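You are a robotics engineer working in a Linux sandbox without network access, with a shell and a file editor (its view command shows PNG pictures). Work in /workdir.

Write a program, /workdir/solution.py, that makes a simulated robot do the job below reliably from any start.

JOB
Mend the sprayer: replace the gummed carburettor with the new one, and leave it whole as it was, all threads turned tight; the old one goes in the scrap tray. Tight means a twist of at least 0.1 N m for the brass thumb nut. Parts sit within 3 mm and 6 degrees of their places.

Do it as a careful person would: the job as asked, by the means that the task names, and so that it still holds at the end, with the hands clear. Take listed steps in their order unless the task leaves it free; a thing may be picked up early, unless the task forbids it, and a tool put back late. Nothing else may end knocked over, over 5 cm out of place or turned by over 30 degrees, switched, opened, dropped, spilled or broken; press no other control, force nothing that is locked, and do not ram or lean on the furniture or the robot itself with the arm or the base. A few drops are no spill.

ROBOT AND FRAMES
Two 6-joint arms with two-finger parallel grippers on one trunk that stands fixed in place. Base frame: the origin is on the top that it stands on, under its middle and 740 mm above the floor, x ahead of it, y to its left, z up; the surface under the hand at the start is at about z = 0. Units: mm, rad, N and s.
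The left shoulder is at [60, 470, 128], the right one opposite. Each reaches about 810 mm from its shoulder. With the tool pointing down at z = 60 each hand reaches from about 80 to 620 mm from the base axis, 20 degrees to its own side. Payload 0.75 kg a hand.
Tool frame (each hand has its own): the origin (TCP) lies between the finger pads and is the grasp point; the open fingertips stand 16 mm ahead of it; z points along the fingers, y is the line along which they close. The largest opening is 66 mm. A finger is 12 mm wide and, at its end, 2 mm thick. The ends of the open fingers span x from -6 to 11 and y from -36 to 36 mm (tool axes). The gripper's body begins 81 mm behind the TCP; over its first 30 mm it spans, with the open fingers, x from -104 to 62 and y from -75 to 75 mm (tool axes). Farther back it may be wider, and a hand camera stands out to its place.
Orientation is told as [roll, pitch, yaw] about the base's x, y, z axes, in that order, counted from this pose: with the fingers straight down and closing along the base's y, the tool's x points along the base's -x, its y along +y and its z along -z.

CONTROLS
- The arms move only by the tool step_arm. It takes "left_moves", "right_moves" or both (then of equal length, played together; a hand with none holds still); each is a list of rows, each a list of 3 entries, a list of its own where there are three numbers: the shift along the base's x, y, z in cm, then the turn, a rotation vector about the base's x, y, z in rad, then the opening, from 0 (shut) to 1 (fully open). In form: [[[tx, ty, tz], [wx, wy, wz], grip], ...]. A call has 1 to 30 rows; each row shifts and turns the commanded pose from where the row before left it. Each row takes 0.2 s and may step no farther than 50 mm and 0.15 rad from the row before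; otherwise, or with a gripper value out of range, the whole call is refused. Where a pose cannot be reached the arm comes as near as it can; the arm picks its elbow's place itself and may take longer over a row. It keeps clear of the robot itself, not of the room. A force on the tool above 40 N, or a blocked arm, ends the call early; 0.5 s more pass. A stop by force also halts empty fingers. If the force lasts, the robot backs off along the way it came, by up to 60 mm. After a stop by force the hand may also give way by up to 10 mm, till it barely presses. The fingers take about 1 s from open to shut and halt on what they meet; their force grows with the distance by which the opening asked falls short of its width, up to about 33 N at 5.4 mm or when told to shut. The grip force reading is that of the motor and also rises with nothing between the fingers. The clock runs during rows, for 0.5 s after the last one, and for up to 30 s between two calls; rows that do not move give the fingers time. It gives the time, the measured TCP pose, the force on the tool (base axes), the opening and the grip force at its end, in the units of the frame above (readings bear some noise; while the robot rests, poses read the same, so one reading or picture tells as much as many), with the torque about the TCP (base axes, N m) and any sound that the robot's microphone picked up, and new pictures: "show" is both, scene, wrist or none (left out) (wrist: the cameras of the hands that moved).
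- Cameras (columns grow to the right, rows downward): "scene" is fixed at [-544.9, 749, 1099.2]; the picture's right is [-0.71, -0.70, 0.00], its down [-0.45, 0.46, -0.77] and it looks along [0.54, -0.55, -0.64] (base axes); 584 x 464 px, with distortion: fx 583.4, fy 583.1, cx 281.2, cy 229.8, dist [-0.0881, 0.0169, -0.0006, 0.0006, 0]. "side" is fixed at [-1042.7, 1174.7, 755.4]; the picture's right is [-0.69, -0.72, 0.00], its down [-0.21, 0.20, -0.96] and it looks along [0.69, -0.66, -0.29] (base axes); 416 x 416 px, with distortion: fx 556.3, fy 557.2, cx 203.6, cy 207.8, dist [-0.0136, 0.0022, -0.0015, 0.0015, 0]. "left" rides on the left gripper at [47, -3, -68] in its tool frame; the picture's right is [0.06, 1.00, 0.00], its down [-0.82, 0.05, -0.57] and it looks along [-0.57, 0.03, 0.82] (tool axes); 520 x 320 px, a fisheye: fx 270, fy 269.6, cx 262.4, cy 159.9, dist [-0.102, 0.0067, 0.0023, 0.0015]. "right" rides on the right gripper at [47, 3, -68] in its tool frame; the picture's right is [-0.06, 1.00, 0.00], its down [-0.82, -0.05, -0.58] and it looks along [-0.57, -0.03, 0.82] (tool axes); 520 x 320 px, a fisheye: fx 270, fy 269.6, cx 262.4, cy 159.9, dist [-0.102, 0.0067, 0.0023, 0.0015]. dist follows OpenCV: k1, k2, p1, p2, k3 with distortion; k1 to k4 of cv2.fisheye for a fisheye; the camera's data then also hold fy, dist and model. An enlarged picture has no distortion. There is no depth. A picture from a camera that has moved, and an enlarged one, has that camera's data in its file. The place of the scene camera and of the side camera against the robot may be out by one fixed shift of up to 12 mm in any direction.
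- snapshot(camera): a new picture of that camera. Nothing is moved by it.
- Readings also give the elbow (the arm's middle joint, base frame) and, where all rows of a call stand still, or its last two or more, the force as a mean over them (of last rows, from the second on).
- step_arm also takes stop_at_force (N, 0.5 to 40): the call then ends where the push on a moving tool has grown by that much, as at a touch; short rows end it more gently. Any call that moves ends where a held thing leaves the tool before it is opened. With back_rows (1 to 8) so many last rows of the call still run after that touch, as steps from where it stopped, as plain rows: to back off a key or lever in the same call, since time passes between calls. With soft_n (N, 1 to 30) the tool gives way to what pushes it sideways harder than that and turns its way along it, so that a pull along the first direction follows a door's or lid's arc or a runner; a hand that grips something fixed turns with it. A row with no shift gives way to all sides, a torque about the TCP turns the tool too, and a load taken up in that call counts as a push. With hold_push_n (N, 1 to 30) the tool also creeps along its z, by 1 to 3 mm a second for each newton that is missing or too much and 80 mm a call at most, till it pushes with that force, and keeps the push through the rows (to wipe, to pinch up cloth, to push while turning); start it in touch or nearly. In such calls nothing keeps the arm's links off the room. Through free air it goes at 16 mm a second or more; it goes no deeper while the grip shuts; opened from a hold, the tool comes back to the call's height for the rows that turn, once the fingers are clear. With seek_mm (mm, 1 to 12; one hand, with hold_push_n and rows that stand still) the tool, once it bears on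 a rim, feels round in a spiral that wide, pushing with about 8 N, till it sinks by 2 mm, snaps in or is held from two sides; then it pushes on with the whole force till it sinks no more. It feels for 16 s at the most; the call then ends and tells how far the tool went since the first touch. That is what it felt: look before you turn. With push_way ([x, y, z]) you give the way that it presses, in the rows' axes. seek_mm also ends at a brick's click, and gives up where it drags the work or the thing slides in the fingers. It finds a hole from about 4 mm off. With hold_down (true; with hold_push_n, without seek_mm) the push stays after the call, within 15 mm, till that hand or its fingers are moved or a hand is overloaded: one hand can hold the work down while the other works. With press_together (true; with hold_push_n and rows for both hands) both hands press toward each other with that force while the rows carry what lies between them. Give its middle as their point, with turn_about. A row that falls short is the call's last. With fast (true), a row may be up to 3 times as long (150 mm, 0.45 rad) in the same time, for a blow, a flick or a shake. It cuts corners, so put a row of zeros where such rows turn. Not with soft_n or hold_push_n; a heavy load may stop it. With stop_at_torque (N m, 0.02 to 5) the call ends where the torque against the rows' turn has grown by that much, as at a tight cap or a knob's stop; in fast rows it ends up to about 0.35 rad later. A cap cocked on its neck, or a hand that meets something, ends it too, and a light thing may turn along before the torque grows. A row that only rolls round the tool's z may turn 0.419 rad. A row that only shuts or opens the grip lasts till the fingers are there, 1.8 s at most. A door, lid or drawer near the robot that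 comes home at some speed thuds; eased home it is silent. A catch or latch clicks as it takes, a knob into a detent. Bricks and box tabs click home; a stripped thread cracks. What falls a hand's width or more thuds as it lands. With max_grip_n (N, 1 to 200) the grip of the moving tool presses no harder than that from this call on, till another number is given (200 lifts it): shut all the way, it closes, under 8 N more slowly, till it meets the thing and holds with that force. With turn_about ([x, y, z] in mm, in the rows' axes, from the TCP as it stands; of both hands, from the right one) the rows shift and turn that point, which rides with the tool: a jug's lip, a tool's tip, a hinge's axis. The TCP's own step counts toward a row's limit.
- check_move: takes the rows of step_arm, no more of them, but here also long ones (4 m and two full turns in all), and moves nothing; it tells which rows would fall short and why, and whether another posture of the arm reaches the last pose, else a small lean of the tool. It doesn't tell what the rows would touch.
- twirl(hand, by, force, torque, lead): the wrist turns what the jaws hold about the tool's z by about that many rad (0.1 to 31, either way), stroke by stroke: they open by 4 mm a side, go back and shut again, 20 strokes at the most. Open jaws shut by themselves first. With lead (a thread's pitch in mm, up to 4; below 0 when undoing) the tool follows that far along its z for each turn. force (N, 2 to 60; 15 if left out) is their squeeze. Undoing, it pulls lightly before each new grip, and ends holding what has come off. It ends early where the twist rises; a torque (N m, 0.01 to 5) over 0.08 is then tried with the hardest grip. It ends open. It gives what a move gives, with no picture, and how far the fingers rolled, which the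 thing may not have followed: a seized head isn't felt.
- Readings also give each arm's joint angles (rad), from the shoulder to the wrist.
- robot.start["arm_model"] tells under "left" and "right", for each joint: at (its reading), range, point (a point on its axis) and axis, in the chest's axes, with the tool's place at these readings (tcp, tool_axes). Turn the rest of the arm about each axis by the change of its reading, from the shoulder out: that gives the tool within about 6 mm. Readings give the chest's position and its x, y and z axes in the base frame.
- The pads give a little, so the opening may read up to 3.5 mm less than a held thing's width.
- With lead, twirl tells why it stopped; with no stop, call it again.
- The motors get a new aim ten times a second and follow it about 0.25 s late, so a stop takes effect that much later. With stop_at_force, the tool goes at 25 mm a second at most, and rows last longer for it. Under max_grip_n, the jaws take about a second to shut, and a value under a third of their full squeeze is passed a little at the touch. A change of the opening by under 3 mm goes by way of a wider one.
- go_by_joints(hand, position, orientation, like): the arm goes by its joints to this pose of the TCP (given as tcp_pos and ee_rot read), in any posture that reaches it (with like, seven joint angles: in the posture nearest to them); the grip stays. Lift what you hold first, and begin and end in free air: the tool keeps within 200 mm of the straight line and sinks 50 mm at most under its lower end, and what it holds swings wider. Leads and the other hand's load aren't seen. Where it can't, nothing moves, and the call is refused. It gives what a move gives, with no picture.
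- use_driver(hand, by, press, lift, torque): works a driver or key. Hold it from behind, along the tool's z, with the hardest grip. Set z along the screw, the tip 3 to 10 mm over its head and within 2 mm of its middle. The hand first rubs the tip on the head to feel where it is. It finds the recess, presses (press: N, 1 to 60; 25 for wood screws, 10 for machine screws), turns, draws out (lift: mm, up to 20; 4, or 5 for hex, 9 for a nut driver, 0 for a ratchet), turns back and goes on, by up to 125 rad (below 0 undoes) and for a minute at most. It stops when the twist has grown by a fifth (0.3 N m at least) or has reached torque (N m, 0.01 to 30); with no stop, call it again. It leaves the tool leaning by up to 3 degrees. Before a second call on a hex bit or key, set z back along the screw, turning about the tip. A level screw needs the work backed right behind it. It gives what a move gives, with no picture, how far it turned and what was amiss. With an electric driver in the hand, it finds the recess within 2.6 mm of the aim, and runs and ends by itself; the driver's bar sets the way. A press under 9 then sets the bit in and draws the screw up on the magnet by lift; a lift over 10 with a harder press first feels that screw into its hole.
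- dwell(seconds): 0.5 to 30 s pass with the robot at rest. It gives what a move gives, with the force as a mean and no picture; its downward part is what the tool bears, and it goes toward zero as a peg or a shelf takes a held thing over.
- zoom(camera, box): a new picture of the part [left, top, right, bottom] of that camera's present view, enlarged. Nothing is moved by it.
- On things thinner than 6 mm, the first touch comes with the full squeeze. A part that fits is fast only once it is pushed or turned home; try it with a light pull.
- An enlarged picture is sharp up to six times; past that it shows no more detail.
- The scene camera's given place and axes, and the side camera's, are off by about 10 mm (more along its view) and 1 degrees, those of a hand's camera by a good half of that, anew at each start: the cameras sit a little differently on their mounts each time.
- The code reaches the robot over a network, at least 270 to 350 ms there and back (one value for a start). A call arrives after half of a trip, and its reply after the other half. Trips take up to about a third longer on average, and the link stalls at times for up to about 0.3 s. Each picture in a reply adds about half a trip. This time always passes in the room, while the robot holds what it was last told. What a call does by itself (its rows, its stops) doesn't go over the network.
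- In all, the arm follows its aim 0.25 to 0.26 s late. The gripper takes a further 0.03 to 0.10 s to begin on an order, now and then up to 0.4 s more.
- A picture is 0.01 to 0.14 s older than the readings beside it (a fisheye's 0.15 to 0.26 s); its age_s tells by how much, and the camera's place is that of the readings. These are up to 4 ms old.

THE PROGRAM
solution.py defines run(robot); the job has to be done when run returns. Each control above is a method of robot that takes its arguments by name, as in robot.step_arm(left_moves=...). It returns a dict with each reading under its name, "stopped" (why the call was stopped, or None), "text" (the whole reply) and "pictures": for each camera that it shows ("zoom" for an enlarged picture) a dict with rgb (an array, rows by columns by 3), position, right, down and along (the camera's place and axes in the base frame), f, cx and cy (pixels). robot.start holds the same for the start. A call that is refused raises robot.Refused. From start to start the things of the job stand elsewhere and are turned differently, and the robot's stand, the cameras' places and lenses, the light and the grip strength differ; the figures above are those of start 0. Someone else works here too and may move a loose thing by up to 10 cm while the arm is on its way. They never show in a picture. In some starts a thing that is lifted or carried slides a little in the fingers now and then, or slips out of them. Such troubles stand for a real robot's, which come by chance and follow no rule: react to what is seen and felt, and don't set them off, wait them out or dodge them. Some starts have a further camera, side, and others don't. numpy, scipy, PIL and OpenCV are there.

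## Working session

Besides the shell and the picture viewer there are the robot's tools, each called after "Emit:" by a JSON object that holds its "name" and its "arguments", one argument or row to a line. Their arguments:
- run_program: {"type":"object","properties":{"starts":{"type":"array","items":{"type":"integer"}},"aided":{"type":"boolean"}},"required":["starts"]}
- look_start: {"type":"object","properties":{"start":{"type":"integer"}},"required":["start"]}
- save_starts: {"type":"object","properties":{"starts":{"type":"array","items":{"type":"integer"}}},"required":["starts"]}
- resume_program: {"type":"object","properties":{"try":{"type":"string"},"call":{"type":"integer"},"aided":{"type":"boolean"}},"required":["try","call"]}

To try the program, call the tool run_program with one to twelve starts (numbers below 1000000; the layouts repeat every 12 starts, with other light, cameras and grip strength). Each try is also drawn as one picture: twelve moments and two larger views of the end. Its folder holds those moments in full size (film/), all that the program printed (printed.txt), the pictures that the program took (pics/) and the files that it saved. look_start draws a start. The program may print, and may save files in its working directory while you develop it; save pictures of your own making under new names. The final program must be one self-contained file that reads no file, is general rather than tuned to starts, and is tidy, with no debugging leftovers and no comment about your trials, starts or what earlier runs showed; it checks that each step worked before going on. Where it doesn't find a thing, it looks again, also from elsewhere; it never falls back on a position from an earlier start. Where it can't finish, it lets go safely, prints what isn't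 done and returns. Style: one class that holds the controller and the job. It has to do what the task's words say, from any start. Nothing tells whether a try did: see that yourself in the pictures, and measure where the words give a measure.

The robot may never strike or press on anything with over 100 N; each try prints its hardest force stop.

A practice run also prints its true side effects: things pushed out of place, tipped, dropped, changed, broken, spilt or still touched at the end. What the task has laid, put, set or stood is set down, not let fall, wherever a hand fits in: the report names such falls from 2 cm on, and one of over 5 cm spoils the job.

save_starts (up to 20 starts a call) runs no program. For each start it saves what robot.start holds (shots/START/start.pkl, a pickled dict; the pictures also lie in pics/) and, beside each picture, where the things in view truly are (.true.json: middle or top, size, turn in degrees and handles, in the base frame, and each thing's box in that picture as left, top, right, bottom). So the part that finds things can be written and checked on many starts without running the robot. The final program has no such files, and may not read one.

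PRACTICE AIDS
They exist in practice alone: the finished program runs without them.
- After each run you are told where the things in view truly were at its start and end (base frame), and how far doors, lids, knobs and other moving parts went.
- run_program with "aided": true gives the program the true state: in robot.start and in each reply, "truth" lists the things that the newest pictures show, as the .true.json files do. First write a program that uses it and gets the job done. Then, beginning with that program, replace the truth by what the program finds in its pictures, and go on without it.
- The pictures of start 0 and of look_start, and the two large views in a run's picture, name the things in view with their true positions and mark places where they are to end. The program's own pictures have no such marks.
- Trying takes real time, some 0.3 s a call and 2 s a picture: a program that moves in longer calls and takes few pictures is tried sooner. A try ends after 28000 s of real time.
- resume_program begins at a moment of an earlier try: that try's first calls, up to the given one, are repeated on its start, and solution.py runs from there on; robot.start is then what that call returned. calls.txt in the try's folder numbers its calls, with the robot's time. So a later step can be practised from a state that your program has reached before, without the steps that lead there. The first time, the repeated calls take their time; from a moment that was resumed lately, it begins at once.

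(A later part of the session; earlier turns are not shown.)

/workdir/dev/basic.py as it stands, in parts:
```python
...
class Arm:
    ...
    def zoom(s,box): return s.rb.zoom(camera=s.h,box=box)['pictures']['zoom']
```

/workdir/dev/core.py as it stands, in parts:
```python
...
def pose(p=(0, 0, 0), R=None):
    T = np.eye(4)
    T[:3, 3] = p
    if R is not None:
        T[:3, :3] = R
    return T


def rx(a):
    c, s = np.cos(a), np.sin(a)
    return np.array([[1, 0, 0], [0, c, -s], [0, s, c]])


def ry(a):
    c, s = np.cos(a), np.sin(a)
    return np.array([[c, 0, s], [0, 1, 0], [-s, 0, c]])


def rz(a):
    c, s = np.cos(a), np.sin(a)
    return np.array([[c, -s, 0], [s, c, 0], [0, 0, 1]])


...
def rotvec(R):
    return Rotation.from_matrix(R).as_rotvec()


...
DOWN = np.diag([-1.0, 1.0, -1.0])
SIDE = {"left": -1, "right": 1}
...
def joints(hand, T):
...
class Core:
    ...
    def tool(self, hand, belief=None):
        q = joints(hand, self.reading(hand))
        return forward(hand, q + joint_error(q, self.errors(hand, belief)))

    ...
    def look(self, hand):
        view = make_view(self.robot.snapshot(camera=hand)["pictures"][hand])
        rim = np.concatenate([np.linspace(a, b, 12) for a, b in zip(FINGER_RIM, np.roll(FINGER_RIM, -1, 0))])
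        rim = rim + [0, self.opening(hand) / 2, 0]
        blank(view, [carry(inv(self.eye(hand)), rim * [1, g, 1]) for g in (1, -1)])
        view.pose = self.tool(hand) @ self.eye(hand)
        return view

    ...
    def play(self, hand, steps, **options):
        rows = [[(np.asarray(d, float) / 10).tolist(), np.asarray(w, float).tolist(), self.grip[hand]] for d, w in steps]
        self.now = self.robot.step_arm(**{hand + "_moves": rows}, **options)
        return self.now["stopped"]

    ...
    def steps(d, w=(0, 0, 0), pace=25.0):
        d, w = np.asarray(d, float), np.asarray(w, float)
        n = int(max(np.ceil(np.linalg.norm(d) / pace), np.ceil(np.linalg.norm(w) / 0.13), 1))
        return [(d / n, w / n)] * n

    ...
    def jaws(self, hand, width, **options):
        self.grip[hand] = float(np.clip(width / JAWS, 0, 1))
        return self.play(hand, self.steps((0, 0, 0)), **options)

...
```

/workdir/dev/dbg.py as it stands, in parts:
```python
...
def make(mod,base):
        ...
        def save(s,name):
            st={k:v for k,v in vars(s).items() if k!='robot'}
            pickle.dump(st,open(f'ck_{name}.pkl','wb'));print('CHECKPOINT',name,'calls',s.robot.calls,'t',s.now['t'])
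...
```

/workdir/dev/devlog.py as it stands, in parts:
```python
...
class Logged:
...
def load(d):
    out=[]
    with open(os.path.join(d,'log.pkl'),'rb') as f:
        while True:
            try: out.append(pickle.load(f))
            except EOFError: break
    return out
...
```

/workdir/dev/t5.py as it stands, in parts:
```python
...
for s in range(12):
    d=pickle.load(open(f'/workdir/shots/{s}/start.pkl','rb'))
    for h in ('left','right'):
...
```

```bash
cd /workdir && ls . dev runs && cat dev/core.py
```

```text
.:
dev
mont.py
pics
runs
shots
solution.py
start0

dev:
__pycache__
basic.py
core.py
dbg.py
devlog.py
fingers.pkl
kin.py
t1.py
t2.py
t3.py
t4.py
t5.py
t6.py
t7.py
t8.py
t9.py
vis.py

runs:
002_start4
003_start0
004_start0
005_start0
006_start3
006_start7
007_start7
008_start7
from types import SimpleNamespace

import cv2
import numpy as np
from scipy.spatial.transform import Rotation

# ---------------------------------------------------------------- poses

def pose(p=(0, 0, 0), R=None):
    T = np.eye(4)
    T[:3, 3] = p
    if R is not None:
        T[:3, :3] = R
    return T


def rx(a):
    c, s = np.cos(a), np.sin(a)
    return np.array([[1, 0, 0], [0, c, -s], [0, s, c]])


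def ry(a):
    c, s = np.cos(a), np.sin(a)
    return np.array([[c, 0, s], [0, 1, 0], [-s, 0, c]])


def rz(a):
    c, s = np.cos(a), np.sin(a)
    return np.array([[c, -s, 0], [s, c, 0], [0, 0, 1]])


def level(x, y, z, yaw=0.0):
    return pose((x, y, z), rz(yaw))


def yaw_of(T):
    return np.arctan2(T[1, 0], T[0, 0])


def inv(T):
    return pose(-T[:3, :3].T @ T[:3, 3], T[:3, :3].T)


def carry(T, P):
    return np.asarray(P, float) @ T[:3, :3].T + T[:3, 3]


def rotvec(R):
    return Rotation.from_matrix(R).as_rotvec()


def twist(x):
    return pose(x[:3], cv2.Rodrigues(np.array(x[3:], float))[0])


def untwist(T):
    return np.r_[T[:3, 3], rotvec(T[:3, :3])]


def raised(T, dz):
    return pose((0, 0, dz)) @ T


def unit(v):
    return v / (np.linalg.norm(v, axis=-1, keepdims=True) + 1e-12)


# ---------------------------------------------------------------- arm

DOWN = np.diag([-1.0, 1.0, -1.0])
SIDE = {"left": -1, "right": 1}
UPPER, CRANK, FORE, HAND = np.hypot(300, 60), np.arctan2(60, 300), 300.0, 199.8
JAWS = 66.0


def shoulder(hand):
    return np.array([60.0, -470.0 * SIDE[hand], 128.0])


def forward(hand, q):
    g = SIDE[hand]
    waist = rz(g * q[0])
    elbow = shoulder(hand) + waist @ ry(q[1] + CRANK)[:, 2] * UPPER
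    R = waist @ ry(q[1] + q[2])
    wrist = elbow + R[:, 2] * FORE
    R = R @ rz(g * q[3]) @ ry(q[4]) @ rz(g * q[5])
    return pose(wrist + R[:, 2] * HAND, R)


def joints(hand, T):
    g = SIDE[hand]
    d = T[:3, 3] - T[:3, 2] * HAND - shoulder(hand)
    span = min(np.linalg.norm(d), UPPER + FORE - 1e-3)
    waist = np.arctan2(d[1], d[0])
    upper = np.arctan2(np.hypot(d[0], d[1]), d[2])
    upper -= np.arccos((UPPER**2 + span**2 - FORE**2) / (2 * UPPER * span))
    bend = np.pi - np.arccos((UPPER**2 + FORE**2 - span**2) / (2 * UPPER * FORE))
    M = (rz(waist) @ ry(upper + bend)).T @ T[:3, :3]
    return np.array([g * waist, upper - CRANK, bend + CRANK, g * np.arctan2(M[1, 2], M[0, 2]),
                     np.arccos(np.clip(M[2, 2], -1, 1)), g * np.arctan2(M[2, 1], -M[2, 0])])


def joint_error(q, k):
    """How far the joints truly stand from their readings: offsets k[:6], sag k[6:9]."""
    tool = np.sin(q[1] + q[2] + q[4])
    fore = np.sin(q[1] + q[2]) + 0.25 * tool
    upper = fore + 1.5 * np.sin(q[1] + CRANK)
    return k[:6] + np.array([0, k[6] * upper, k[7] * fore, 0, k[8] * tool, 0])


# ---------------------------------------------------------------- cameras

def make_view(picture):
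    axes = np.array([picture["right"], picture["down"], picture["along"]]).T
    rgb = np.ascontiguousarray(picture["rgb"])
    soft = cv2.GaussianBlur(np.sqrt(rgb.astype(np.float32) + 8) * 16, (0, 0), 0.8)
    return SimpleNamespace(
        rgb=rgb, gx=cv2.Sobel(soft, cv2.CV_32F, 1, 0) / 8, gy=cv2.Sobel(soft, cv2.CV_32F, 0, 1) / 8,
        f=np.array([picture["f"], picture.get("fy", picture["f"])]),
        c=np.array([picture["cx"], picture["cy"]]), dist=picture.get("dist"),
        fisheye=picture.get("model") == "fisheye", blind=np.zeros(rgb.shape[:2], bool),
        pose=pose(picture["position"], Rotation.from_matrix(axes).as_matrix()))


def project(view, P):
    k = view.dist
    if view.fisheye:
        r = np.hypot(P[..., 0], P[..., 1]) + 1e-9
        t = np.arctan2(r, P[..., 2])
        u = t * t
        xy = P[..., :2] * (t * (1 + u * (k[0] + u * (k[1] + u * (k[2] + u * k[3])))) / r)[..., None]
    else:
        xy = P[..., :2] / np.maximum(P[..., 2:], 1e-3)
        if k is not None:
            u = np.minimum((xy * xy).sum(-1, keepdims=True), 1.5)
            xy = xy * (1 + u * (k[0] + u * k[1]))
    return xy * view.f + view.c


def sight_line(view, uv):
    want = (np.asarray(uv, float) - view.c) / view.f
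    xy = want.copy()
    for _ in range(12):
        if view.fisheye:
            t = np.linalg.norm(xy, axis=-1, keepdims=True) + 1e-9
            ray = np.concatenate([xy * np.sin(t) / t, np.cos(t)], -1)
        else:
            ray = unit(np.concatenate([xy, np.ones_like(xy[..., :1])], -1))
        xy += want - (project(view, ray) - view.c) / view.f
    return ray


def sample(image, uv, how=cv2.INTER_LINEAR):
    m = uv.reshape(-1, uv.shape[-2], 2).astype(np.float32)
    out = np.concatenate([cv2.remap(image, m[i:i + 30000], None, how) for i in range(0, len(m), 30000)])
    return out.reshape(uv.shape[:-1] + image.shape[2:])


# ---------------------------------------------------------------- shapes and their outlines

def rounded(a, b, r, at=(0, 0)):
    t = (np.linspace(0, np.pi / 2, 6) + np.arange(4)[:, None] * np.pi / 2)
    corners = np.array([[1, 1], [-1, 1], [-1, -1], [1, -1]]) * [a / 2 - r, b / 2 - r]
    return (corners[:, None] + r * np.stack([np.cos(t), np.sin(t)], -1)).reshape(-1, 2) + at


def circle(r, at=(0, 0)):
    t = np.arange(24) * np.pi / 12
    return r * np.c_[np.cos(t), np.sin(t)] + at


def trace(polygon, z, step):
    """Points (first three columns) and directions (last three) along a level polygon."""
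    e = np.roll(polygon, -1, 0) - polygon
    ends = np.r_[0, np.cumsum(np.linalg.norm(e, axis=1))]
    n = max(int(ends[-1] / step), 14)
    t = (np.arange(n) + 0.5) * ends[-1] / n
    i = np.searchsorted(ends, t) - 1
    return np.c_[polygon[i] + unit(e[i]) * (t - ends[i])[:, None], np.full(n, z), unit(e[i]), np.zeros(n)]


def prism(polygon, z0, z1, edges="top bottom side", marks=(), step=2.0):
    """An upright convex solid; edges names the ones that show, marks are openings in its top."""
    e = unit(np.roll(polygon, -1, 0) - polygon)
    n = np.c_[e[:, 1], -e[:, 0]]
    lines = [np.zeros((0, 6))] + [trace(m, z1, step) for m in marks]
    lines += [trace(polygon, z, step) for z, name in ((z1, "top"), (z0, "bottom")) if name in edges]
    return SimpleNamespace(
        polygon=polygon, lines=np.concatenate(lines),
        heights=np.arange(z0 + step / 2, z1, step) if "side" in edges else [],
        normals=np.r_[np.c_[n, np.zeros(len(n))], [[0, 0, 1], [0, 0, -1]]],
        offsets=np.r_[(n * polygon).sum(1), z1, -z0])


def wire(lines):
    return SimpleNamespace(polygon=None, lines=lines, heights=[])


def hidden(solid, eye, P, grow=-0.05):
    """Which of the points P the solid hides from the eye."""
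    if solid.polygon is None:
        return np.zeros(len(P), bool)
    rate = (P - eye) @ solid.normals.T
    t = (solid.offsets + grow - solid.normals @ eye) / np.where(rate == 0, 1e-9, rate)
    enter, leave = np.where(rate < 0, t, 0).max(1), np.where(rate >= 0, t, 9).min(1)
    return (enter < leave) & (enter < 1 - 0.3 / np.linalg.norm(P - eye, axis=1))


def outline(view, T, shape):
    """The points and directions of the edges of shape that show when it stands at T in the camera's frame."""
    eye = inv(T)[:3, 3]
    lines = [s.lines for s in shape]
    for s in shape:
        if len(s.heights):
            facing = s.normals[:-2] @ eye > s.offsets[:-2]
            for corner in s.polygon[facing != np.roll(facing, 1)]:
                lines.append(np.array([[*corner, z, 0, 0, 1] for z in s.heights]))
    lines = np.concatenate(lines)
    uv = project(view, carry(T, lines[:, :3]))
    keep = ((uv > 3) & (uv < np.array(view.blind.shape[::-1]) - 4)).all(1)
    lines, uv = lines[keep], uv[keep].astype(int)
    lines = lines[~view.blind[uv[:, 1], uv[:, 0]]]
    for s in shape:
        lines = lines[~hidden(s, eye, lines[:, :3])]
    return lines[:, :3], lines[:, 3:]


def edge_pixels(view, T, P, D):
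    uv = project(view, carry(T, P))
    t = unit(project(view, carry(T, P + 0.2 * D)) - uv)
    return uv, np.stack([t[..., 1], -t[..., 0]], -1)


def edge_strength(view, uv, n, how=cv2.INTER_CUBIC):
    gx, gy = sample(view.gx, uv, how), sample(view.gy, uv, how)
    across = np.linalg.norm(gx * n[..., :1] + gy * n[..., 1:], axis=-1)
    along = np.linalg.norm(gx * n[..., 1:] - gy * n[..., :1], axis=-1)
    return np.maximum(across - 0.5 * along, 0)


def slide(view, T, shape, reach, turns=(0,), scales=(1,)):
    """Poses near T, best first, at which the outline lies on edges after a shift of up to reach pixels."""
    P, D = outline(view, T, shape)
    if len(P) < 12:
        return [T]
    pick = np.linspace(0, len(P) - 1, min(len(P), 90)).astype(int)
    P, D = P[pick], D[pick]
    s = np.arange(-reach, reach + 1, 2.0)
    shifts = np.stack(np.meshgrid(s, s), -1).reshape(-1, 2)
    found = []
    for turn in turns:
        for scale in scales:
            middle = carry(T, P.mean(0))
            T1 = pose(middle * (scale - 1)) @ T @ level(0, 0, 0, turn)
            uv, n = edge_pixels(view, T1, P, D)
            score = np.tanh(edge_strength(view, uv + shifts[:, None], n, cv2.INTER_LINEAR) / 6).mean(1)
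            middle = carry(T1, P.mean(0))
            there = sight_line(view, project(view, middle) + shifts[score.argmax()]) * np.linalg.norm(middle)
            found.append((score.max(), pose(there - middle) @ T1))
    return [T1 for _, T1 in sorted(found, key=lambda f: -f[0])]


def fit(view, T, shape, prior, spread, ranges=(6, 4, 3, 2, 2)):
    """Draws the outline of shape onto the picture's edges; spread is the covariance of the prior pose."""
    stiffness = np.linalg.inv(spread)
    for reach in ranges:
        P, D = outline(view, T, shape)
        if len(P) < 12:
            return SimpleNamespace(T=T, score=0.0, information=np.zeros((6, 6)), doubt=0.0)
        uv, n = edge_pixels(view, T, P, D)
        s = np.arange(-reach - 1.5, reach + 1.51, 0.5)
        profile = edge_strength(view, uv[:, None] + s[:, None] * n[:, None], n[:, None])
        a, b, c = profile[:, :-2], profile[:, 1:-1], profile[:, 2:]
        place = s[1:-1] + np.clip(0.25 * (a - c) / np.minimum(a - 2 * b + c, -1e-6), -0.5, 0.5)
        merit = np.where((b >= a) & (b > c), np.tanh(np.maximum(b - 1, 0) / 6), 0)
        rows = np.arange(len(P))
        for step in range(5):
            moved = [((project(view, carry(T @ twist(e), P)) - uv) * n).sum(1)
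                     for e in np.r_[np.zeros((1, 6)), np.eye(6) * 1e-4]]
            J = (np.array(moved[1:]) - moved[0]).T / 1e-4
            gap = moved[0][:, None] - place
            weight = merit / (1 + (gap / max(reach * 0.5 * 0.85**step, 0.7))**2)**1.5
            best = weight.argmax(1)
            gap, weight = gap[rows, best], weight[rows, best] * 0.25
            information = J.T @ (J * weight[:, None])
            off = untwist(inv(prior) @ T)
            T = T @ twist(-np.linalg.solve(information + stiffness, J.T @ (weight * gap) + stiffness @ off))
    good = (merit[rows, best] > 0.15) & (abs(gap) < 1)
    return SimpleNamespace(T=T, score=good.mean(), information=information, doubt=off @ stiffness @ off,
                           P=P, good=good)


def sigmas(*s):
    return np.diag(np.square(s))


# Straight edges of one finger that the hand's camera sees, from the middle of its gripping face.
FINGER_EDGES = np.array([[[7.6, 0.0, 16.0], [-0.4, 0.0, 16.0]], [[-1.4, 0.04, 14.01], [-25.06, 6.45, -52.76]],
                         [[9.13, 2.25, 14.64], [18.61, 23.8, -33.7]], [[10.8, 5.96, -43.42], [19.44, 7.16, -52.66]],
                         [[16.21, 7.47, -55.8], [2.0, 7.06, -55.91]]])
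FINGER_RIM = np.array([[-25.4, 6.5, -53], [-1.4, 0, 14], [-1.4, 0, 16], [9.1, 0, 16], [9.1, 2.3, 16],
                       [18.6, 24, -33.7], [34, 30, -45], [34, 45, -60], [4, 45, -60]])


def finger_shape(opening):
    t = np.linspace(0.03, 0.97, 20)[:, None, None]
    P = (FINGER_EDGES[:, 0] * (1 - t) + FINGER_EDGES[:, 1] * t).reshape(-1, 3) + [0, opening / 2, 0]
    lines = np.c_[P, np.tile(unit(FINGER_EDGES[:, 1] - FINGER_EDGES[:, 0]), (20, 1))]
    return [wire(np.r_[lines, lines * [1, -1, 1, 1, -1, 1]])]


def blank(view, polygons, grow=3):
    mask = np.zeros(view.blind.shape, np.uint8)
    for P in polygons:
        cv2.fillPoly(mask, [np.clip(project(view, P), -3000, 3000).round().astype(np.int32)], 1)
    view.blind = view.blind | (cv2.dilate(mask, np.ones((2 * grow + 1,) * 2, np.uint8)) > 0)


# ---------------------------------------------------------------- the parts; each frame lies in the part's underside

STUD = 22.0
CARB_Z, HOUSING_Z, COVER_Z, NUT_Z, STUD_TIP = 142.0, 172.0, 184.0, 204.0, 214.0


def holes(r):
    return [circle(r, (x, 0)) for x in (-STUD, STUD)]


def nut_shape(x=0.0, z=0.0):
    return [prism(circle(9.6, (x, 0)), z + 3, z + 14.6, "top side", step=1.5)]


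def filter_shape(z=0.0):
    slots = [rounded(3, 30, 1.45, (x, 0)) for x in (-8.1, -2.7, 2.7, 8.1)]
    return [prism(rounded(76, 56, 7.5), z + 12, z + 32, marks=slots),
            prism(rounded(76, 56, 7.5), z, z + 12, "bottom side")]


def carb_shape(z=0.0):
    return [prism(rounded(57, 30, 4.5), z, z + 30, marks=holes(3.25) + [circle(7.5)], step=1.5),
            prism(rounded(30, 3, 0.1, (0, -16.3)), z + 2, z + 28, ""),
            prism(circle(9, (0, -24)), z + 6, z + 24, "")]


def shifted(shape, dz):
    out = []
    for s in shape:
        s = SimpleNamespace(**vars(s))
        s.lines = s.lines + [0, 0, dz, 0, 0, 0]
        if s.polygon is not None:
            s.heights = np.add(s.heights, dz)
            s.offsets = s.offsets + s.normals[:, 2] * dz
        out.append(s)
    return out


class Core:
    ARM_SPREAD = np.r_[[0.025, 0.02, 0.02, 0.04, 0.03, 0.04], [0.008, 0.012, 0.008], [0.4, 0.3, 0.7], [0.005] * 3]

    def __init__(self, robot):
        self.robot = robot
        self.now = robot.start
        self.grip = {hand: 1.0 for hand in SIDE}
        self.mount = {}
        self.belief = np.zeros(33)
        self.spread = sigmas(*self.ARM_SPREAD, *self.ARM_SPREAD, 30, 30, 0.2)

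    # ------------------------------------------------------------ where the hands are
    def reading(self, hand):
        e = self.now[hand + "_ee_rot"]
        return pose(self.now[hand + "_tcp_pos"], rz(e[2]) @ ry(e[1]) @ rx(e[0]) @ DOWN)

    def opening(self, hand):
        return self.now[hand + "_opening"]

    def errors(self, hand, belief=None):
        belief = self.belief if belief is None else belief
        return belief[:15] if hand == "left" else belief[15:30]

    def tool(self, hand, belief=None):
        q = joints(hand, self.reading(hand))
        return forward(hand, q + joint_error(q, self.errors(hand, belief)))

    def eye(self, hand, belief=None):
        return twist(self.errors(hand, belief)[9:]) @ self.mount[hand]

    def engine(self, z=0.0, belief=None):
        x, y, yaw = (self.belief if belief is None else belief)[30:]
        return level(x, y, z, yaw)

    def as_read(self, hand, T):
        true = q = joints(hand, T)
        for _ in range(3):
            q = true - joint_error(q, self.errors(hand))
        return forward(hand, q)

    # ------------------------------------------------------------ seeing
    def find_mount(self, hand, picture):
        view = make_view(picture)
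        given = inv(self.reading(hand)) @ view.pose
        shape = finger_shape(self.opening(hand))
        P, D = shape[0].lines[::2, :3], shape[0].lines[::2, 3:]
        _, n = edge_pixels(view, inv(given), P, D)
        s = np.arange(-15, 15.1, 1.5)
        shifts = np.stack(np.meshgrid(s, s, s), -1).reshape(-1, 3)
        grey = cv2.GaussianBlur(np.log(view.rgb.astype(np.float32).mean(2) + 10), (0, 0), 1.5)
        uv = project(view, carry(inv(given), P - shifts[:, None]))
        score = np.tanh(abs(sample(grey, uv + 2.5 * n) - sample(grey, uv - 2.5 * n)) * 1.5).mean(1)
        fits = []
        for _ in range(4):
            shift = shifts[score.argmax()]
            score[np.linalg.norm(shifts - shift, axis=1) < 3] = 0
            T = inv(pose(shift) @ given)
            fits.append(fit(view, T, shape, T, sigmas(5, 5, 5, 0.02, 0.02, 0.02)))
        best = max(fits, key=lambda f: f.score)
        self.mount[hand] = inv(best.T)
        return best.score

    def look(self, hand):
        view = make_view(self.robot.snapshot(camera=hand)["pictures"][hand])
        rim = np.concatenate([np.linspace(a, b, 12) for a, b in zip(FINGER_RIM, np.roll(FINGER_RIM, -1, 0))])
        rim = rim + [0, self.opening(hand) / 2, 0]
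        blank(view, [carry(inv(self.eye(hand)), rim * [1, g, 1]) for g in (1, -1)])
        view.pose = self.tool(hand) @ self.eye(hand)
        return view

    def locate(self, hand, view, shape, where, loose=(0, 0, 0), least=0.65, tag=''):
        """Finds shape near where(belief), learns the arm's errors from it and returns its pose as seen from here."""
        def expected(belief):
            return inv(self.tool(hand, belief) @ self.eye(hand, belief)) @ where(belief)

        T0 = expected(self.belief)
        J = np.array([untwist(inv(T0) @ expected(self.belief + e)) for e in np.eye(33) * 1e-5]).T / 1e-5
        noise = sigmas(0.4 + loose[0], 0.4 + loose[1], 0.6, 0.006, 0.006, 0.004 + loose[2])
        spread = J @ self.spread @ J.T + noise
        depth = np.linalg.norm(T0[:3, 3])
        reach = min(2.5 * np.sqrt(spread[0, 0] + spread[1, 1]) * view.f[0] / depth, 70)
        starts = [T0]
        if reach > 5:
            turn, near = np.sqrt(spread[5, 5]), np.sqrt(spread[2, 2]) / depth
            turns = np.linspace(-2, 2, 2 * min(int(turn / 0.04), 4) + 1) * turn if turn > 0.04 else [0]
            scales = 1 + np.array([-1, 0, 1]) * near if near > 0.03 else [1]
            starts += slide(view, T0, shape, int(reach), turns, scales)[:3]
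        best = max((fit(view, T, shape, T0, spread) for T in starts), key=lambda f: f.score - 0.004 * f.doubt)
        self.trace_fit(tag, view, shape, best, T0)
        if best.score < least:
            return None
        weight = np.linalg.inv(spread + np.linalg.inv(best.information + np.eye(6) * 1e-6))
        step = self.spread @ J.T @ np.linalg.solve(spread, untwist(inv(T0) @ best.T))
        self.belief = self.belief + step
        self.spread = self.spread - self.spread @ J.T @ weight @ J @ self.spread
        view.pose = self.tool(hand) @ self.eye(hand)
        return view.pose @ best.T

    def trace_fit(self, tag, view, shape, best, T0):
        pass

    # ------------------------------------------------------------ moving
    def play(self, hand, steps, **options):
        rows = [[(np.asarray(d, float) / 10).tolist(), np.asarray(w, float).tolist(), self.grip[hand]] for d, w in steps]
        self.now = self.robot.step_arm(**{hand + "_moves": rows}, **options)
        return self.now["stopped"]

    @staticmethod
    def steps(d, w=(0, 0, 0), pace=25.0):
        d, w = np.asarray(d, float), np.asarray(w, float)
        n = int(max(np.ceil(np.linalg.norm(d) / pace), np.ceil(np.linalg.norm(w) / 0.13), 1))
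        return [(d / n, w / n)] * n

    def gap(self, hand, T):
        goal, here = self.as_read(hand, T), self.reading(hand)
        return goal[:3, 3] - here[:3, 3], rotvec(goal[:3, :3] @ here[:3, :3].T)

    def go(self, hand, T, pace=25.0, **options):
        return self.play(hand, self.steps(*self.gap(hand, T), pace), **options)

    def jaws(self, hand, width, **options):
        self.grip[hand] = float(np.clip(width / JAWS, 0, 1))
        return self.play(hand, self.steps((0, 0, 0)), **options)

    def aim(self, hand, T, within=0.5, turn=0.008, tries=8, lift=10.0):
        """Brings the tool over T from above, so that the joints' friction is the same as in the way down that follows."""
        for k in range(tries):
            d, w = self.gap(hand, T)
            self.trace_aim(k, d, w)
            if k and np.linalg.norm(d[:2]) < within and abs(d[2]) < 3 and np.linalg.norm(w) < turn:
                return True
            up = np.array([0, 0, lift])
            gain = 1.0 if k < 2 else 0.8
            self.play(hand, self.steps(gain * d + up, gain * w, 12) + self.steps(-up, pace=2.5))
        return False

    def trace_aim(self, k, d, w):
        pass
```

```bash
cd /workdir && cat dev/dbg.py dev/devlog.py solution.py mont.py
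```

```text
import pickle,os,sys,numpy as np,cv2
from devlog import Logged
np.set_printoptions(precision=2,suppress=True,linewidth=200)
def make(mod,base):
    class Dbg(base):
        nfit=0;verbose=True
        def trace_fit(s,tag,view,shape,best,T0):
            x=mod.untwist(mod.inv(T0)@best.T)
            print('  fit',s.nfit,tag,'%.2f'%best.score,'doubt %.1f'%best.doubt,x[:3],np.degrees(x[3:]))
            im=cv2.resize(view.rgb,None,fx=2,fy=2,interpolation=cv2.INTER_CUBIC)
            if hasattr(best,'P'):
                for p,k in zip((mod.project(view,mod.carry(best.T,best.P))+.5)*2-.5,best.good):cv2.circle(im,(int(round(p[0])),int(round(p[1]))),1,(0,255,0) if k else (255,0,255),-1)
            os.makedirs('fits',exist_ok=True);cv2.imwrite('fits/%03d_%s.jpg'%(s.nfit,tag.replace(' ','_')),im[...,::-1]);s.nfit+=1
        def trace_aim(s,k,d,w):
            if s.verbose:print('  aim',k,d,np.degrees(w))
        def say(s,h,tag=''):
            r=s.now;T=s.tool(h)
            print(tag,'t=%.0f'%r['t'],'tool',T[:3,3],np.degrees(mod.Rotation.from_matrix(T[:3,:3]@mod.DOWN).as_euler('xyz')),'F',r[h+'_force'],'M',r[h+'_ft_torque'],'open',r[h+'_opening'],r[h+'_grip_force'],r['stopped'],'|',[l for l in r['text'].split('\n') if not l.startswith(('left_','right_','chest','t:'))])
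        def save(s,name):
            st={k:v for k,v in vars(s).items() if k!='robot'}
            pickle.dump(st,open(f'ck_{name}.pkl','wb'));print('CHECKPOINT',name,'calls',s.robot.calls,'t',s.now['t'])
        def load(s,path):
            vars(s).update(pickle.load(open(path,'rb')))
            if 't' in s.robot.start:s.now=s.robot.start
    return Dbg
import pickle,os
class Logged:
    def __init__(s,robot):
        s._r=robot; s.start=robot.start; s.Refused=robot.Refused
        s._f=open('log.pkl','wb'); s.calls=0; s._put('start',{},robot.start)
    def _put(s,name,kw,r):
        pickle.dump((name,kw,r),s._f); s._f.flush()
    def note(s,name,**kw): s._put('note:'+name,kw,None)
    def __getattr__(s,name):
        def f(**kw):
            s.calls+=1;r=getattr(s._r,name)(**kw); s._put(name,kw,r); return r
        return f
def load(d):
    out=[]
    with open(os.path.join(d,'log.pkl'),'rb') as f:
        while True:
            try: out.append(pickle.load(f))
            except EOFError: break
    return out
def last(k=1):
    import glob
    return sorted(glob.glob('/workdir/runs/*'),key=lambda x:int(x.split('/')[-1].split('_')[0]))[-k]
import sys,time
sys.path.insert(0,'/workdir/dev')
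import core,dbg
from core import *
def run(robot):
    m=dbg.make(core,Core)(dbg.Logged(robot));m.load('/workdir/runs/007_start7/ck_atnut.pkl');h='right'
    z=m.reading(h)[:3,2]
    for a in (1.5,-4.3):
        n=int(abs(a)/.14)+1
        r=m.robot.check_move(right_moves=[[[0,0,0],list(z*a/n),.6]]*min(n,30));print(a,n,r['text'],list(r))
    def roll(a,**kw):
        n=int(abs(a)/.4)+1;z=m.reading(h)[:3,2];t=time.time()
        m.play(h,[((0,0,0),z*a/n)]*n,**kw);m.say(h,'roll %.1f (%.1fs)'%(a,time.time()-t))
    m.grip[h]=.5
    roll(1.0)
    for k in range(4):
        m.jaws(h,0)
        roll(-4.5)
        m.play(h,m.steps((0,0,8),pace=3));m.say(h,'pull')
        if m.tool(h)[2,3]>231:break
        m.play(h,m.steps((0,0,-8),pace=3))
        m.jaws(h,30)
        roll(4.5)
    m.look(h)
import sys,numpy as np
from PIL import Image, ImageDraw
def mont(files,out,cols=3,scale=1.0,label=True):
    ims=[Image.open(f).convert('RGB') if isinstance(f,str) else Image.fromarray(f) for f in files]
    ims=[i.resize((int(i.width*scale),int(i.height*scale)),Image.LANCZOS) for i in ims]
    W=max(i.width for i in ims);H=max(i.height for i in ims)
    rows=(len(ims)+cols-1)//cols
    M=Image.new('RGB',(W*min(cols,len(ims)),H*rows))
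    d=ImageDraw.Draw(M)
    for k,i in enumerate(ims):
        M.paste(i,((k%cols)*W,(k//cols)*H))
        if label and isinstance(files[k],str): d.text(((k%cols)*W+3,(k//cols)*H+3),files[k].split('/')[-1],fill=(255,255,0))
    M.save(out)
if __name__=='__main__':
    mont(sys.argv[3:],'/tmp/m.png',int(sys.argv[1]),float(sys.argv[2]))
```

```bash
cd /workdir && cat runs/008_start7/printed.txt | cut -c1-260; cat runs/007_start7/calls.txt | head -40; ls runs/008_start7 runs/008_start7/pics start0/pics shots/7 shots/7/pics 2>/dev/null; cat shots/7/pics/*scene.true.json 2>/dev/null | head -c 3000
```

```text
1.5 11 every row is in reach ['stopped', 'text', 'every row is in reach', 'truth', 'pictures']
-4.3 31 every row is in reach ['stopped', 'text', 'every row is in reach', 'truth', 'pictures']
roll 1.0 (4.0s) t=42 tool [140.59 -60.18 220.9 ] [  0.63  -1.51 -57.14] F [-0.3, -6.3, -2.3] M [0.33, -0.02, 0.04] open 33.2 0.0 None | ["right joints allow a turn about the tool's z of: [0.524, -5.411]"]
roll -4.5 (11.1s) t=46 tool [138.25 -59.34 221.87] [   3.57    0.57 -159.92] F [-0.2, 1.5, 3.6] M [0.55, 0.14, 0.03] open 18.5 31.3 None | ["right joints allow a turn about the tool's z of: [5.061, -0.873]"]
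pull t=48 tool [138.25 -59.34 221.87] [   3.72    0.51 -159.4 ] F [-1.6, -10.6, -18.3] M [0.66, 0.01, 0.0] open 18.5 31.1 None | ["right joints allow a turn about the tool's z of: [5.061, -0.873]"]
roll 4.5 (7.2s) t=54 tool [134.77 -57.29 221.85] [ -2.42  -3.52 -55.81] F [0.5, 11.2, 9.1] M [-0.22, 0.05, 0.03] open 29.9 0.0 None | ["right joints allow a turn about the tool's z of: [0.524, -5.411]"]
roll -4.5 (9.1s) t=59 tool [141.63 -57.74 222.88] [   4.11   -0.98 -160.28] F [0.4, -0.1, -0.4] M [-0.12, 0.11, -0.04] open 18.4 31.1 None | ["right joints allow a turn about the tool's z of: [5.061, -0.873]"]
pull t=60 tool [141.64 -57.53 222.94] [   4.61   -1.38 -159.92] F [-1.2, -7.3, -13.1] M [0.68, 0.04, -0.01] open 18.5 31.2 None | ["right joints allow a turn about the tool's z of: [5.061, -0.873]"]
roll 4.5 (7.2s) t=67 tool [135.37 -58.04 222.42] [ -3.92  -4.01 -56.  ] F [0.5, 12.2, 8.2] M [-0.28, -0.02, 0.04] open 29.9 0.1 None | ["right joints allow a turn about the tool's z of: [0.524, -5.411]"]
roll -4.5 (9.1s) t=72 tool [139.98 -58.33 223.06] [   6.09   -2.31 -159.91] F [1.4, 12.2, 9.2] M [-0.13, 0.22, -0.01] open 18.8 31.5 None | ["right joints allow a turn about the tool's z of: [5.061, -0.873]"]
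pull t=73 tool [139.99 -58.33 223.09] [   6.25   -2.54 -159.73] F [-1.8, -8.9, -17.6] M [0.65, -0.03, 0.0] open 18.8 30.6 None | ["right joints allow a turn about the tool's z of: [5.061, -0.873]"]
roll 4.5 (7.4s) t=79 tool [133.24 -57.34 223.1 ] [ -5.54  -5.31 -55.7 ] F [-0.9, 9.1, 6.6] M [-0.25, 0.17, 0.05] open 29.4 0.0 None | ["right joints allow a turn about the tool's z of: [0.524, -5.411]"]
roll -4.5 (9.6s) t=84 tool [139.94 -57.9  223.17] [   7.85   -3.82 -159.93] F [1.1, 9.8, 7.6] M [-0.18, 0.02, 0.0] open 18.7 30.9 None | ["right joints allow a turn about the tool's z of: [5.061, -0.873]"]
pull t=85 tool [139.96 -57.79 223.3 ] [   8.24   -4.11 -159.7 ] F [-2.2, -12.3, -17.1] M [0.65, -0.08, -0.01] open 18.7 31.2 None | ["right joints allow a turn about the tool's z of: [5.061, -0.873]"]
roll 4.5 (8.6s) t=92 tool [132.22 -56.42 223.58] [ -7.26  -6.36 -54.95] F [-0.5, 14.6, 8.2] M [-0.24, 0.1, 0.05] open 29.8 0.2 None | ["right joints allow a turn about the tool's z of: [0.524, -5.411]"]
1 1.9 s step_arm
2 5.5 s step_arm
3 5.9 s snapshot
4 12.7 s step_arm
5 13.1 s snapshot
6 17.0 s step_arm
7 17.4 s snapshot
8 20.0 s step_arm
9 22.1 s step_arm
10 24.0 s step_arm
11 25.9 s step_arm
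12 27.9 s step_arm
13 29.9 s step_arm
14 31.8 s step_arm
15 33.6 s step_arm
16 35.6 s step_arm
17 37.5 s step_arm
18 39.6 s step_arm
19 40.0 s snapshot
20 41.9 s step_arm
21 42.2 s snapshot
22 110.5 s twirl
23 110.9 s snapshot
24 139.8 s twirl
25 140.1 s snapshot
runs/008_start7:
calls.txt
film
film.png
log.pkl
pics
printed.txt
solution.py

runs/008_start7/pics:
026_right.json
026_right.png
063_right.json
063_right.png

shots/7:
pics
start.pkl

shots/7/pics:
000_left.json
000_left.png
000_left.true.json
000_right.json
000_right.png
000_right.true.json
000_scene.json
000_scene.png
000_scene.true.json
000_side.json
000_side.png
000_side.true.json

start0/pics:
000_left.json
000_left.png
000_right.json
000_right.png
000_scene.json
000_scene.png
000_side.json
000_side.png
{"time_s": 0.0, "things": [{"name": "new carburettor", "centre": [161.0, -203.0, 15.0], "size": [57.0, 57.0, 30.0], "yaw": 27.0, "tilt": 0, "foot_top_z": [0.0, 30.0], "box": [304, 302, 335, 335]}, {"name": "cream filter housing", "centre": [145.0, -40.0, 178.0], "size": [76.0, 56.0, 12.0], "yaw": -90.0, "tilt": 0, "foot_top_z": [172.0, 184.0], "box": [214, 231, 262, 249]}, {"name": "black filter cover", "centre": [145.0, -40.0, 194.0], "size": [76.0, 56.0, 20.0], "yaw": -90.0, "tilt": 0, "foot_top_z": [184.0, 204.0], "box": [213, 212, 262, 244]}, {"name": "brass thumb nut", "centre": [145.0, -18.0, 211.0], "size": [20.0, 19.0, 15.0], "yaw": -90.0, "tilt": 0, "foot_top_z": [204.0, 219.0], "box": [221, 210, 232, 222]}, {"name": "brass thumb nut", "centre": [145.0, -62.0, 211.0], "size": [20.0, 19.0, 15.0], "yaw": -90.0, "tilt": 0, "foot_top_z": [204.0, 219.0], "box": [243, 216, 254, 227]}, {"name": "gummed carburettor", "centre": [141.0, -40.0, 157.0], "size": [57.0, 57.0, 30.0], "yaw": -90.0, "tilt": 0, "foot_top_z":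 [142.0, 172.0], "box": [222, 243, 255, 258]}, {"name": "scrap tray", "top": [28.0, -171.0, 4.0], "size": [130.0, 110.0], "yaw": 6.0}]}
```

View /workdir/start0/pics/000_scene.png

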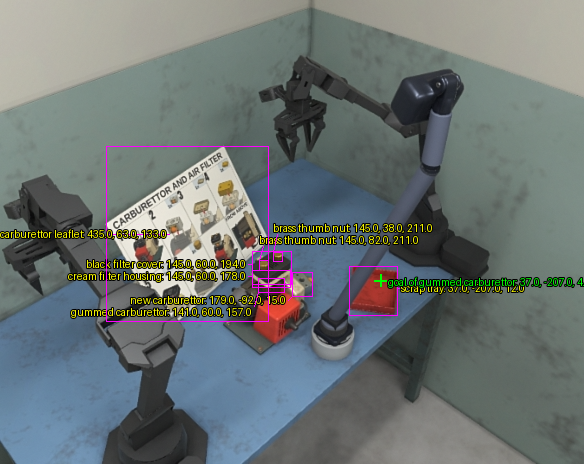

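```bash
cd /workdir && cat > /tmp/a.py <<'E'
import sys,pickle
sys.path.insert(0,'/workdir/dev')
from core import *
import devlog
np.set_printoptions(precision=3,suppress=True,linewidth=200)
for s in range(12):
    st=pickle.load(open(f'shots/{s}/start.pkl','rb'))
    print(s,[ (st[h+'_tcp_pos'],st[h+'_ee_rot']) for h in ('left','right')])
L=devlog.load('runs/007_start7')
R=DOWN.copy();p=np.array(L[0][2]['right_tcp_pos'],float)
for i,(n,kw,r) in enumerate(L[:22]):
    if n=='step_arm' and 'right_moves' in kw:
        for d,w,g in kw['right_moves']:
            R=Rotation.from_rotvec(w).as_matrix()@R;p=p+np.array(d)*10
        e=r['right_ee_rot'];Rr=rz(e[2])@ry(e[1])@rx(e[0])@DOWN
        T=pose(r['right_tcp_pos'],Rr)
        print(i,p-r['right_tcp_pos'],np.degrees(rotvec(R@Rr.T)),joints('right',pose(p,R))-joints('right',T))
    if i==19: print(repr(R),p); pickle.dump((R,p),open('/workdir/dev/cmd19.pkl','wb'))
E
python3 /tmp/a.py
```

```text
0 [([300.8, 469.6, 325.3], [0.002, 0.009, 0.0]), ([252.4, -140.4, 369.0], [-0.012, 0.007, 0.005])]
1 [([300.4, 470.5, 324.6], [0.0, 0.014, -0.002]), ([295.7, -194.5, 369.1], [-0.011, 0.009, 0.002])]
2 [([300.5, 469.9, 325.4], [0.002, 0.009, -0.002]), ([252.4, -140.3, 368.7], [-0.012, 0.007, 0.005])]
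3 [([270.0, 320.3, 370.0], [0.009, 0.009, -0.002]), ([300.8, -469.5, 325.2], [0.0, 0.011, -0.002])]
4 [([300.4, 469.8, 325.2], [0.002, 0.009, -0.003]), ([289.8, -300.7, 370.0], [-0.005, 0.01, 0.002])]
5 [([300.7, 470.3, 324.7], [0.0, 0.012, 0.0]), ([305.3, -334.3, 370.2], [-0.005, 0.008, -0.002])]
6 [([272.5, 226.0, 369.5], [0.01, 0.009, -0.001]), ([300.5, -470.4, 324.8], [-0.002, 0.012, -0.003])]
7 [([300.7, 470.0, 325.4], [0.002, 0.011, -0.002]), ([267.4, -322.4, 370.2], [-0.007, 0.009, -0.002])]
8 [([300.5, 470.3, 324.4], [0.002, 0.012, 0.0]), ([300.2, -469.7, 325.5], [0.0, 0.011, 0.005])]
9 [([258.0, 329.7, 370.5], [0.007, 0.009, 0.0]), ([300.5, -470.4, 324.9], [-0.002, 0.014, -0.002])]
10 [([263.4, 236.8, 369.4], [0.011, 0.007, 0.0]), ([300.9, -469.8, 325.3], [-0.002, 0.011, 0.002])]
11 [([301.4, 470.0, 364.7], [0.002, 0.012, -0.004]), ([286.9, -304.9, 369.8], [-0.009, 0.009, 0.0])]
1 [-2.2 -0.3  1.4] [ 0.686 -0.803  0.284] [ 0.003 -0.017  0.01   0.002 -0.011 -0.002]
2 [1.  2.3 3.7] [ 1.087 -0.226  0.005] [-0.001 -0.001 -0.011 -0.    -0.007 -0.001]
4 [2.072 0.058 2.451] [ 0.611 -0.032  0.118] [-0.005 -0.004 -0.002  0.002 -0.004 -0.007]
6 [-0.17   1.554  0.837] [0.582 0.003 0.141] [ 0.    -0.001 -0.001  0.002 -0.008 -0.002]
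8 [ 1.314 -1.322 10.151] [2.023 0.139 0.045] [-0.008 -0.026  0.003  0.009 -0.011 -0.007]
9 [ 1.298 -1.498  9.066] [ 1.969 -0.346 -0.111] [-0.004 -0.027  0.007  0.001 -0.016 -0.002]
10 [ 0.386 -0.539  9.398] [ 1.698 -0.451  0.177] [-0.    -0.021 -0.002 -0.002 -0.008 -0.003]
11 [-0.147  0.1    6.29 ] [ 1.364 -0.14   0.15 ] [-0.001 -0.015 -0.     0.002 -0.009 -0.003]
12 [-0.119  0.459  5.022] [1.166 0.071 0.277] [-0.002 -0.011 -0.001  0.005 -0.008 -0.006]
13 [0.088 1.078 2.913] [0.944 0.23  0.093] [-0.003 -0.006 -0.001  0.007 -0.008 -0.004]
14 [1.436 0.657 2.425] [ 0.547 -0.062 -0.155] [-0.003 -0.003 -0.004  0.001 -0.003 -0.001]
15 [1.443 0.836 2.037] [ 0.759 -0.099 -0.067] [-0.003 -0.005  0.     0.001 -0.009 -0.002]
16 [1.471 0.634 2.069] [ 0.97  -0.167  0.077] [-0.003 -0.009  0.005  0.    -0.014 -0.004]
17 [1.538 0.693 2.901] [ 1.158 -0.233  0.197] [-0.003 -0.011  0.006 -0.    -0.016 -0.006]
18 [ 1.04  -0.116  6.022] [ 1.05  -0.034  0.449] [-0.004 -0.012 -0.003  0.003 -0.003 -0.012]
array([[-0.999,  0.004,  0.039],
       [ 0.005,  1.   ,  0.029],
       [-0.038,  0.029, -0.999]]) [146.84  -55.316 225.822]
20 [1.04  1.084 6.222] [1.279 0.025 0.172] [-0.004 -0.01  -0.006  0.005 -0.006 -0.007]
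```

```bash
cd /workdir && python3 - <<'E'
import re
s=open('dev/core.py').read()
s=s.replace("""        self.mount = {}
""","""        self.mount = {}
        self.told = {hand: DOWN for hand in SIDE}
""")
s=s.replace("""        self.now = self.robot.step_arm(**{hand + "_moves": rows}, **options)
""","""        self.now = self.robot.step_arm(**{hand + "_moves": rows}, **options)
        for _, w in steps:
            self.told[hand] = Rotation.from_rotvec(w).as_matrix() @ self.told[hand]
""")
open('dev/core.py','w').write(s)
E
cat > solution.py <<'E'
import sys,time,pickle
sys.path.insert(0,'/workdir/dev')
import core,dbg
from core import *
def run(robot):
    m=dbg.make(core,Core)(dbg.Logged(robot));m.load('/workdir/runs/007_start7/ck_atnut.pkl');h='right'
    m.told[h]=pickle.load(open('/workdir/dev/cmd19.pkl','rb'))[0]
    def roll(a,**kw):
        n=int(abs(a)/.41)+1;z=m.told[h][:,2];t=time.time()
        m.play(h,[((0,0,0),z*a/n)]*n,**kw);m.say(h,'roll %.1f (%.1fs)'%(a,time.time()-t))
    m.grip[h]=.5
    roll(1.3)
    for k in range(12):
        m.jaws(h,0)
        roll(-5.6)
        if k>=2:
            z=m.tool(h)[2,3]
            m.play(h,m.steps((0,0,10),pace=4));m.say(h,'pull')
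            if m.tool(h)[2,3]>z+2.5:break
            m.play(h,m.steps((0,0,-9),pace=4))
        m.jaws(h,28)
        roll(5.6)
    m.look(h)
    m.play(h,m.steps((0,0,15),pace=4));m.say(h,'up')
    m.look(h)
    m.save('nutoff')
    m.robot.zoom(camera='right',box=[180,90,340,250])
E
```

```text
(no output)
```

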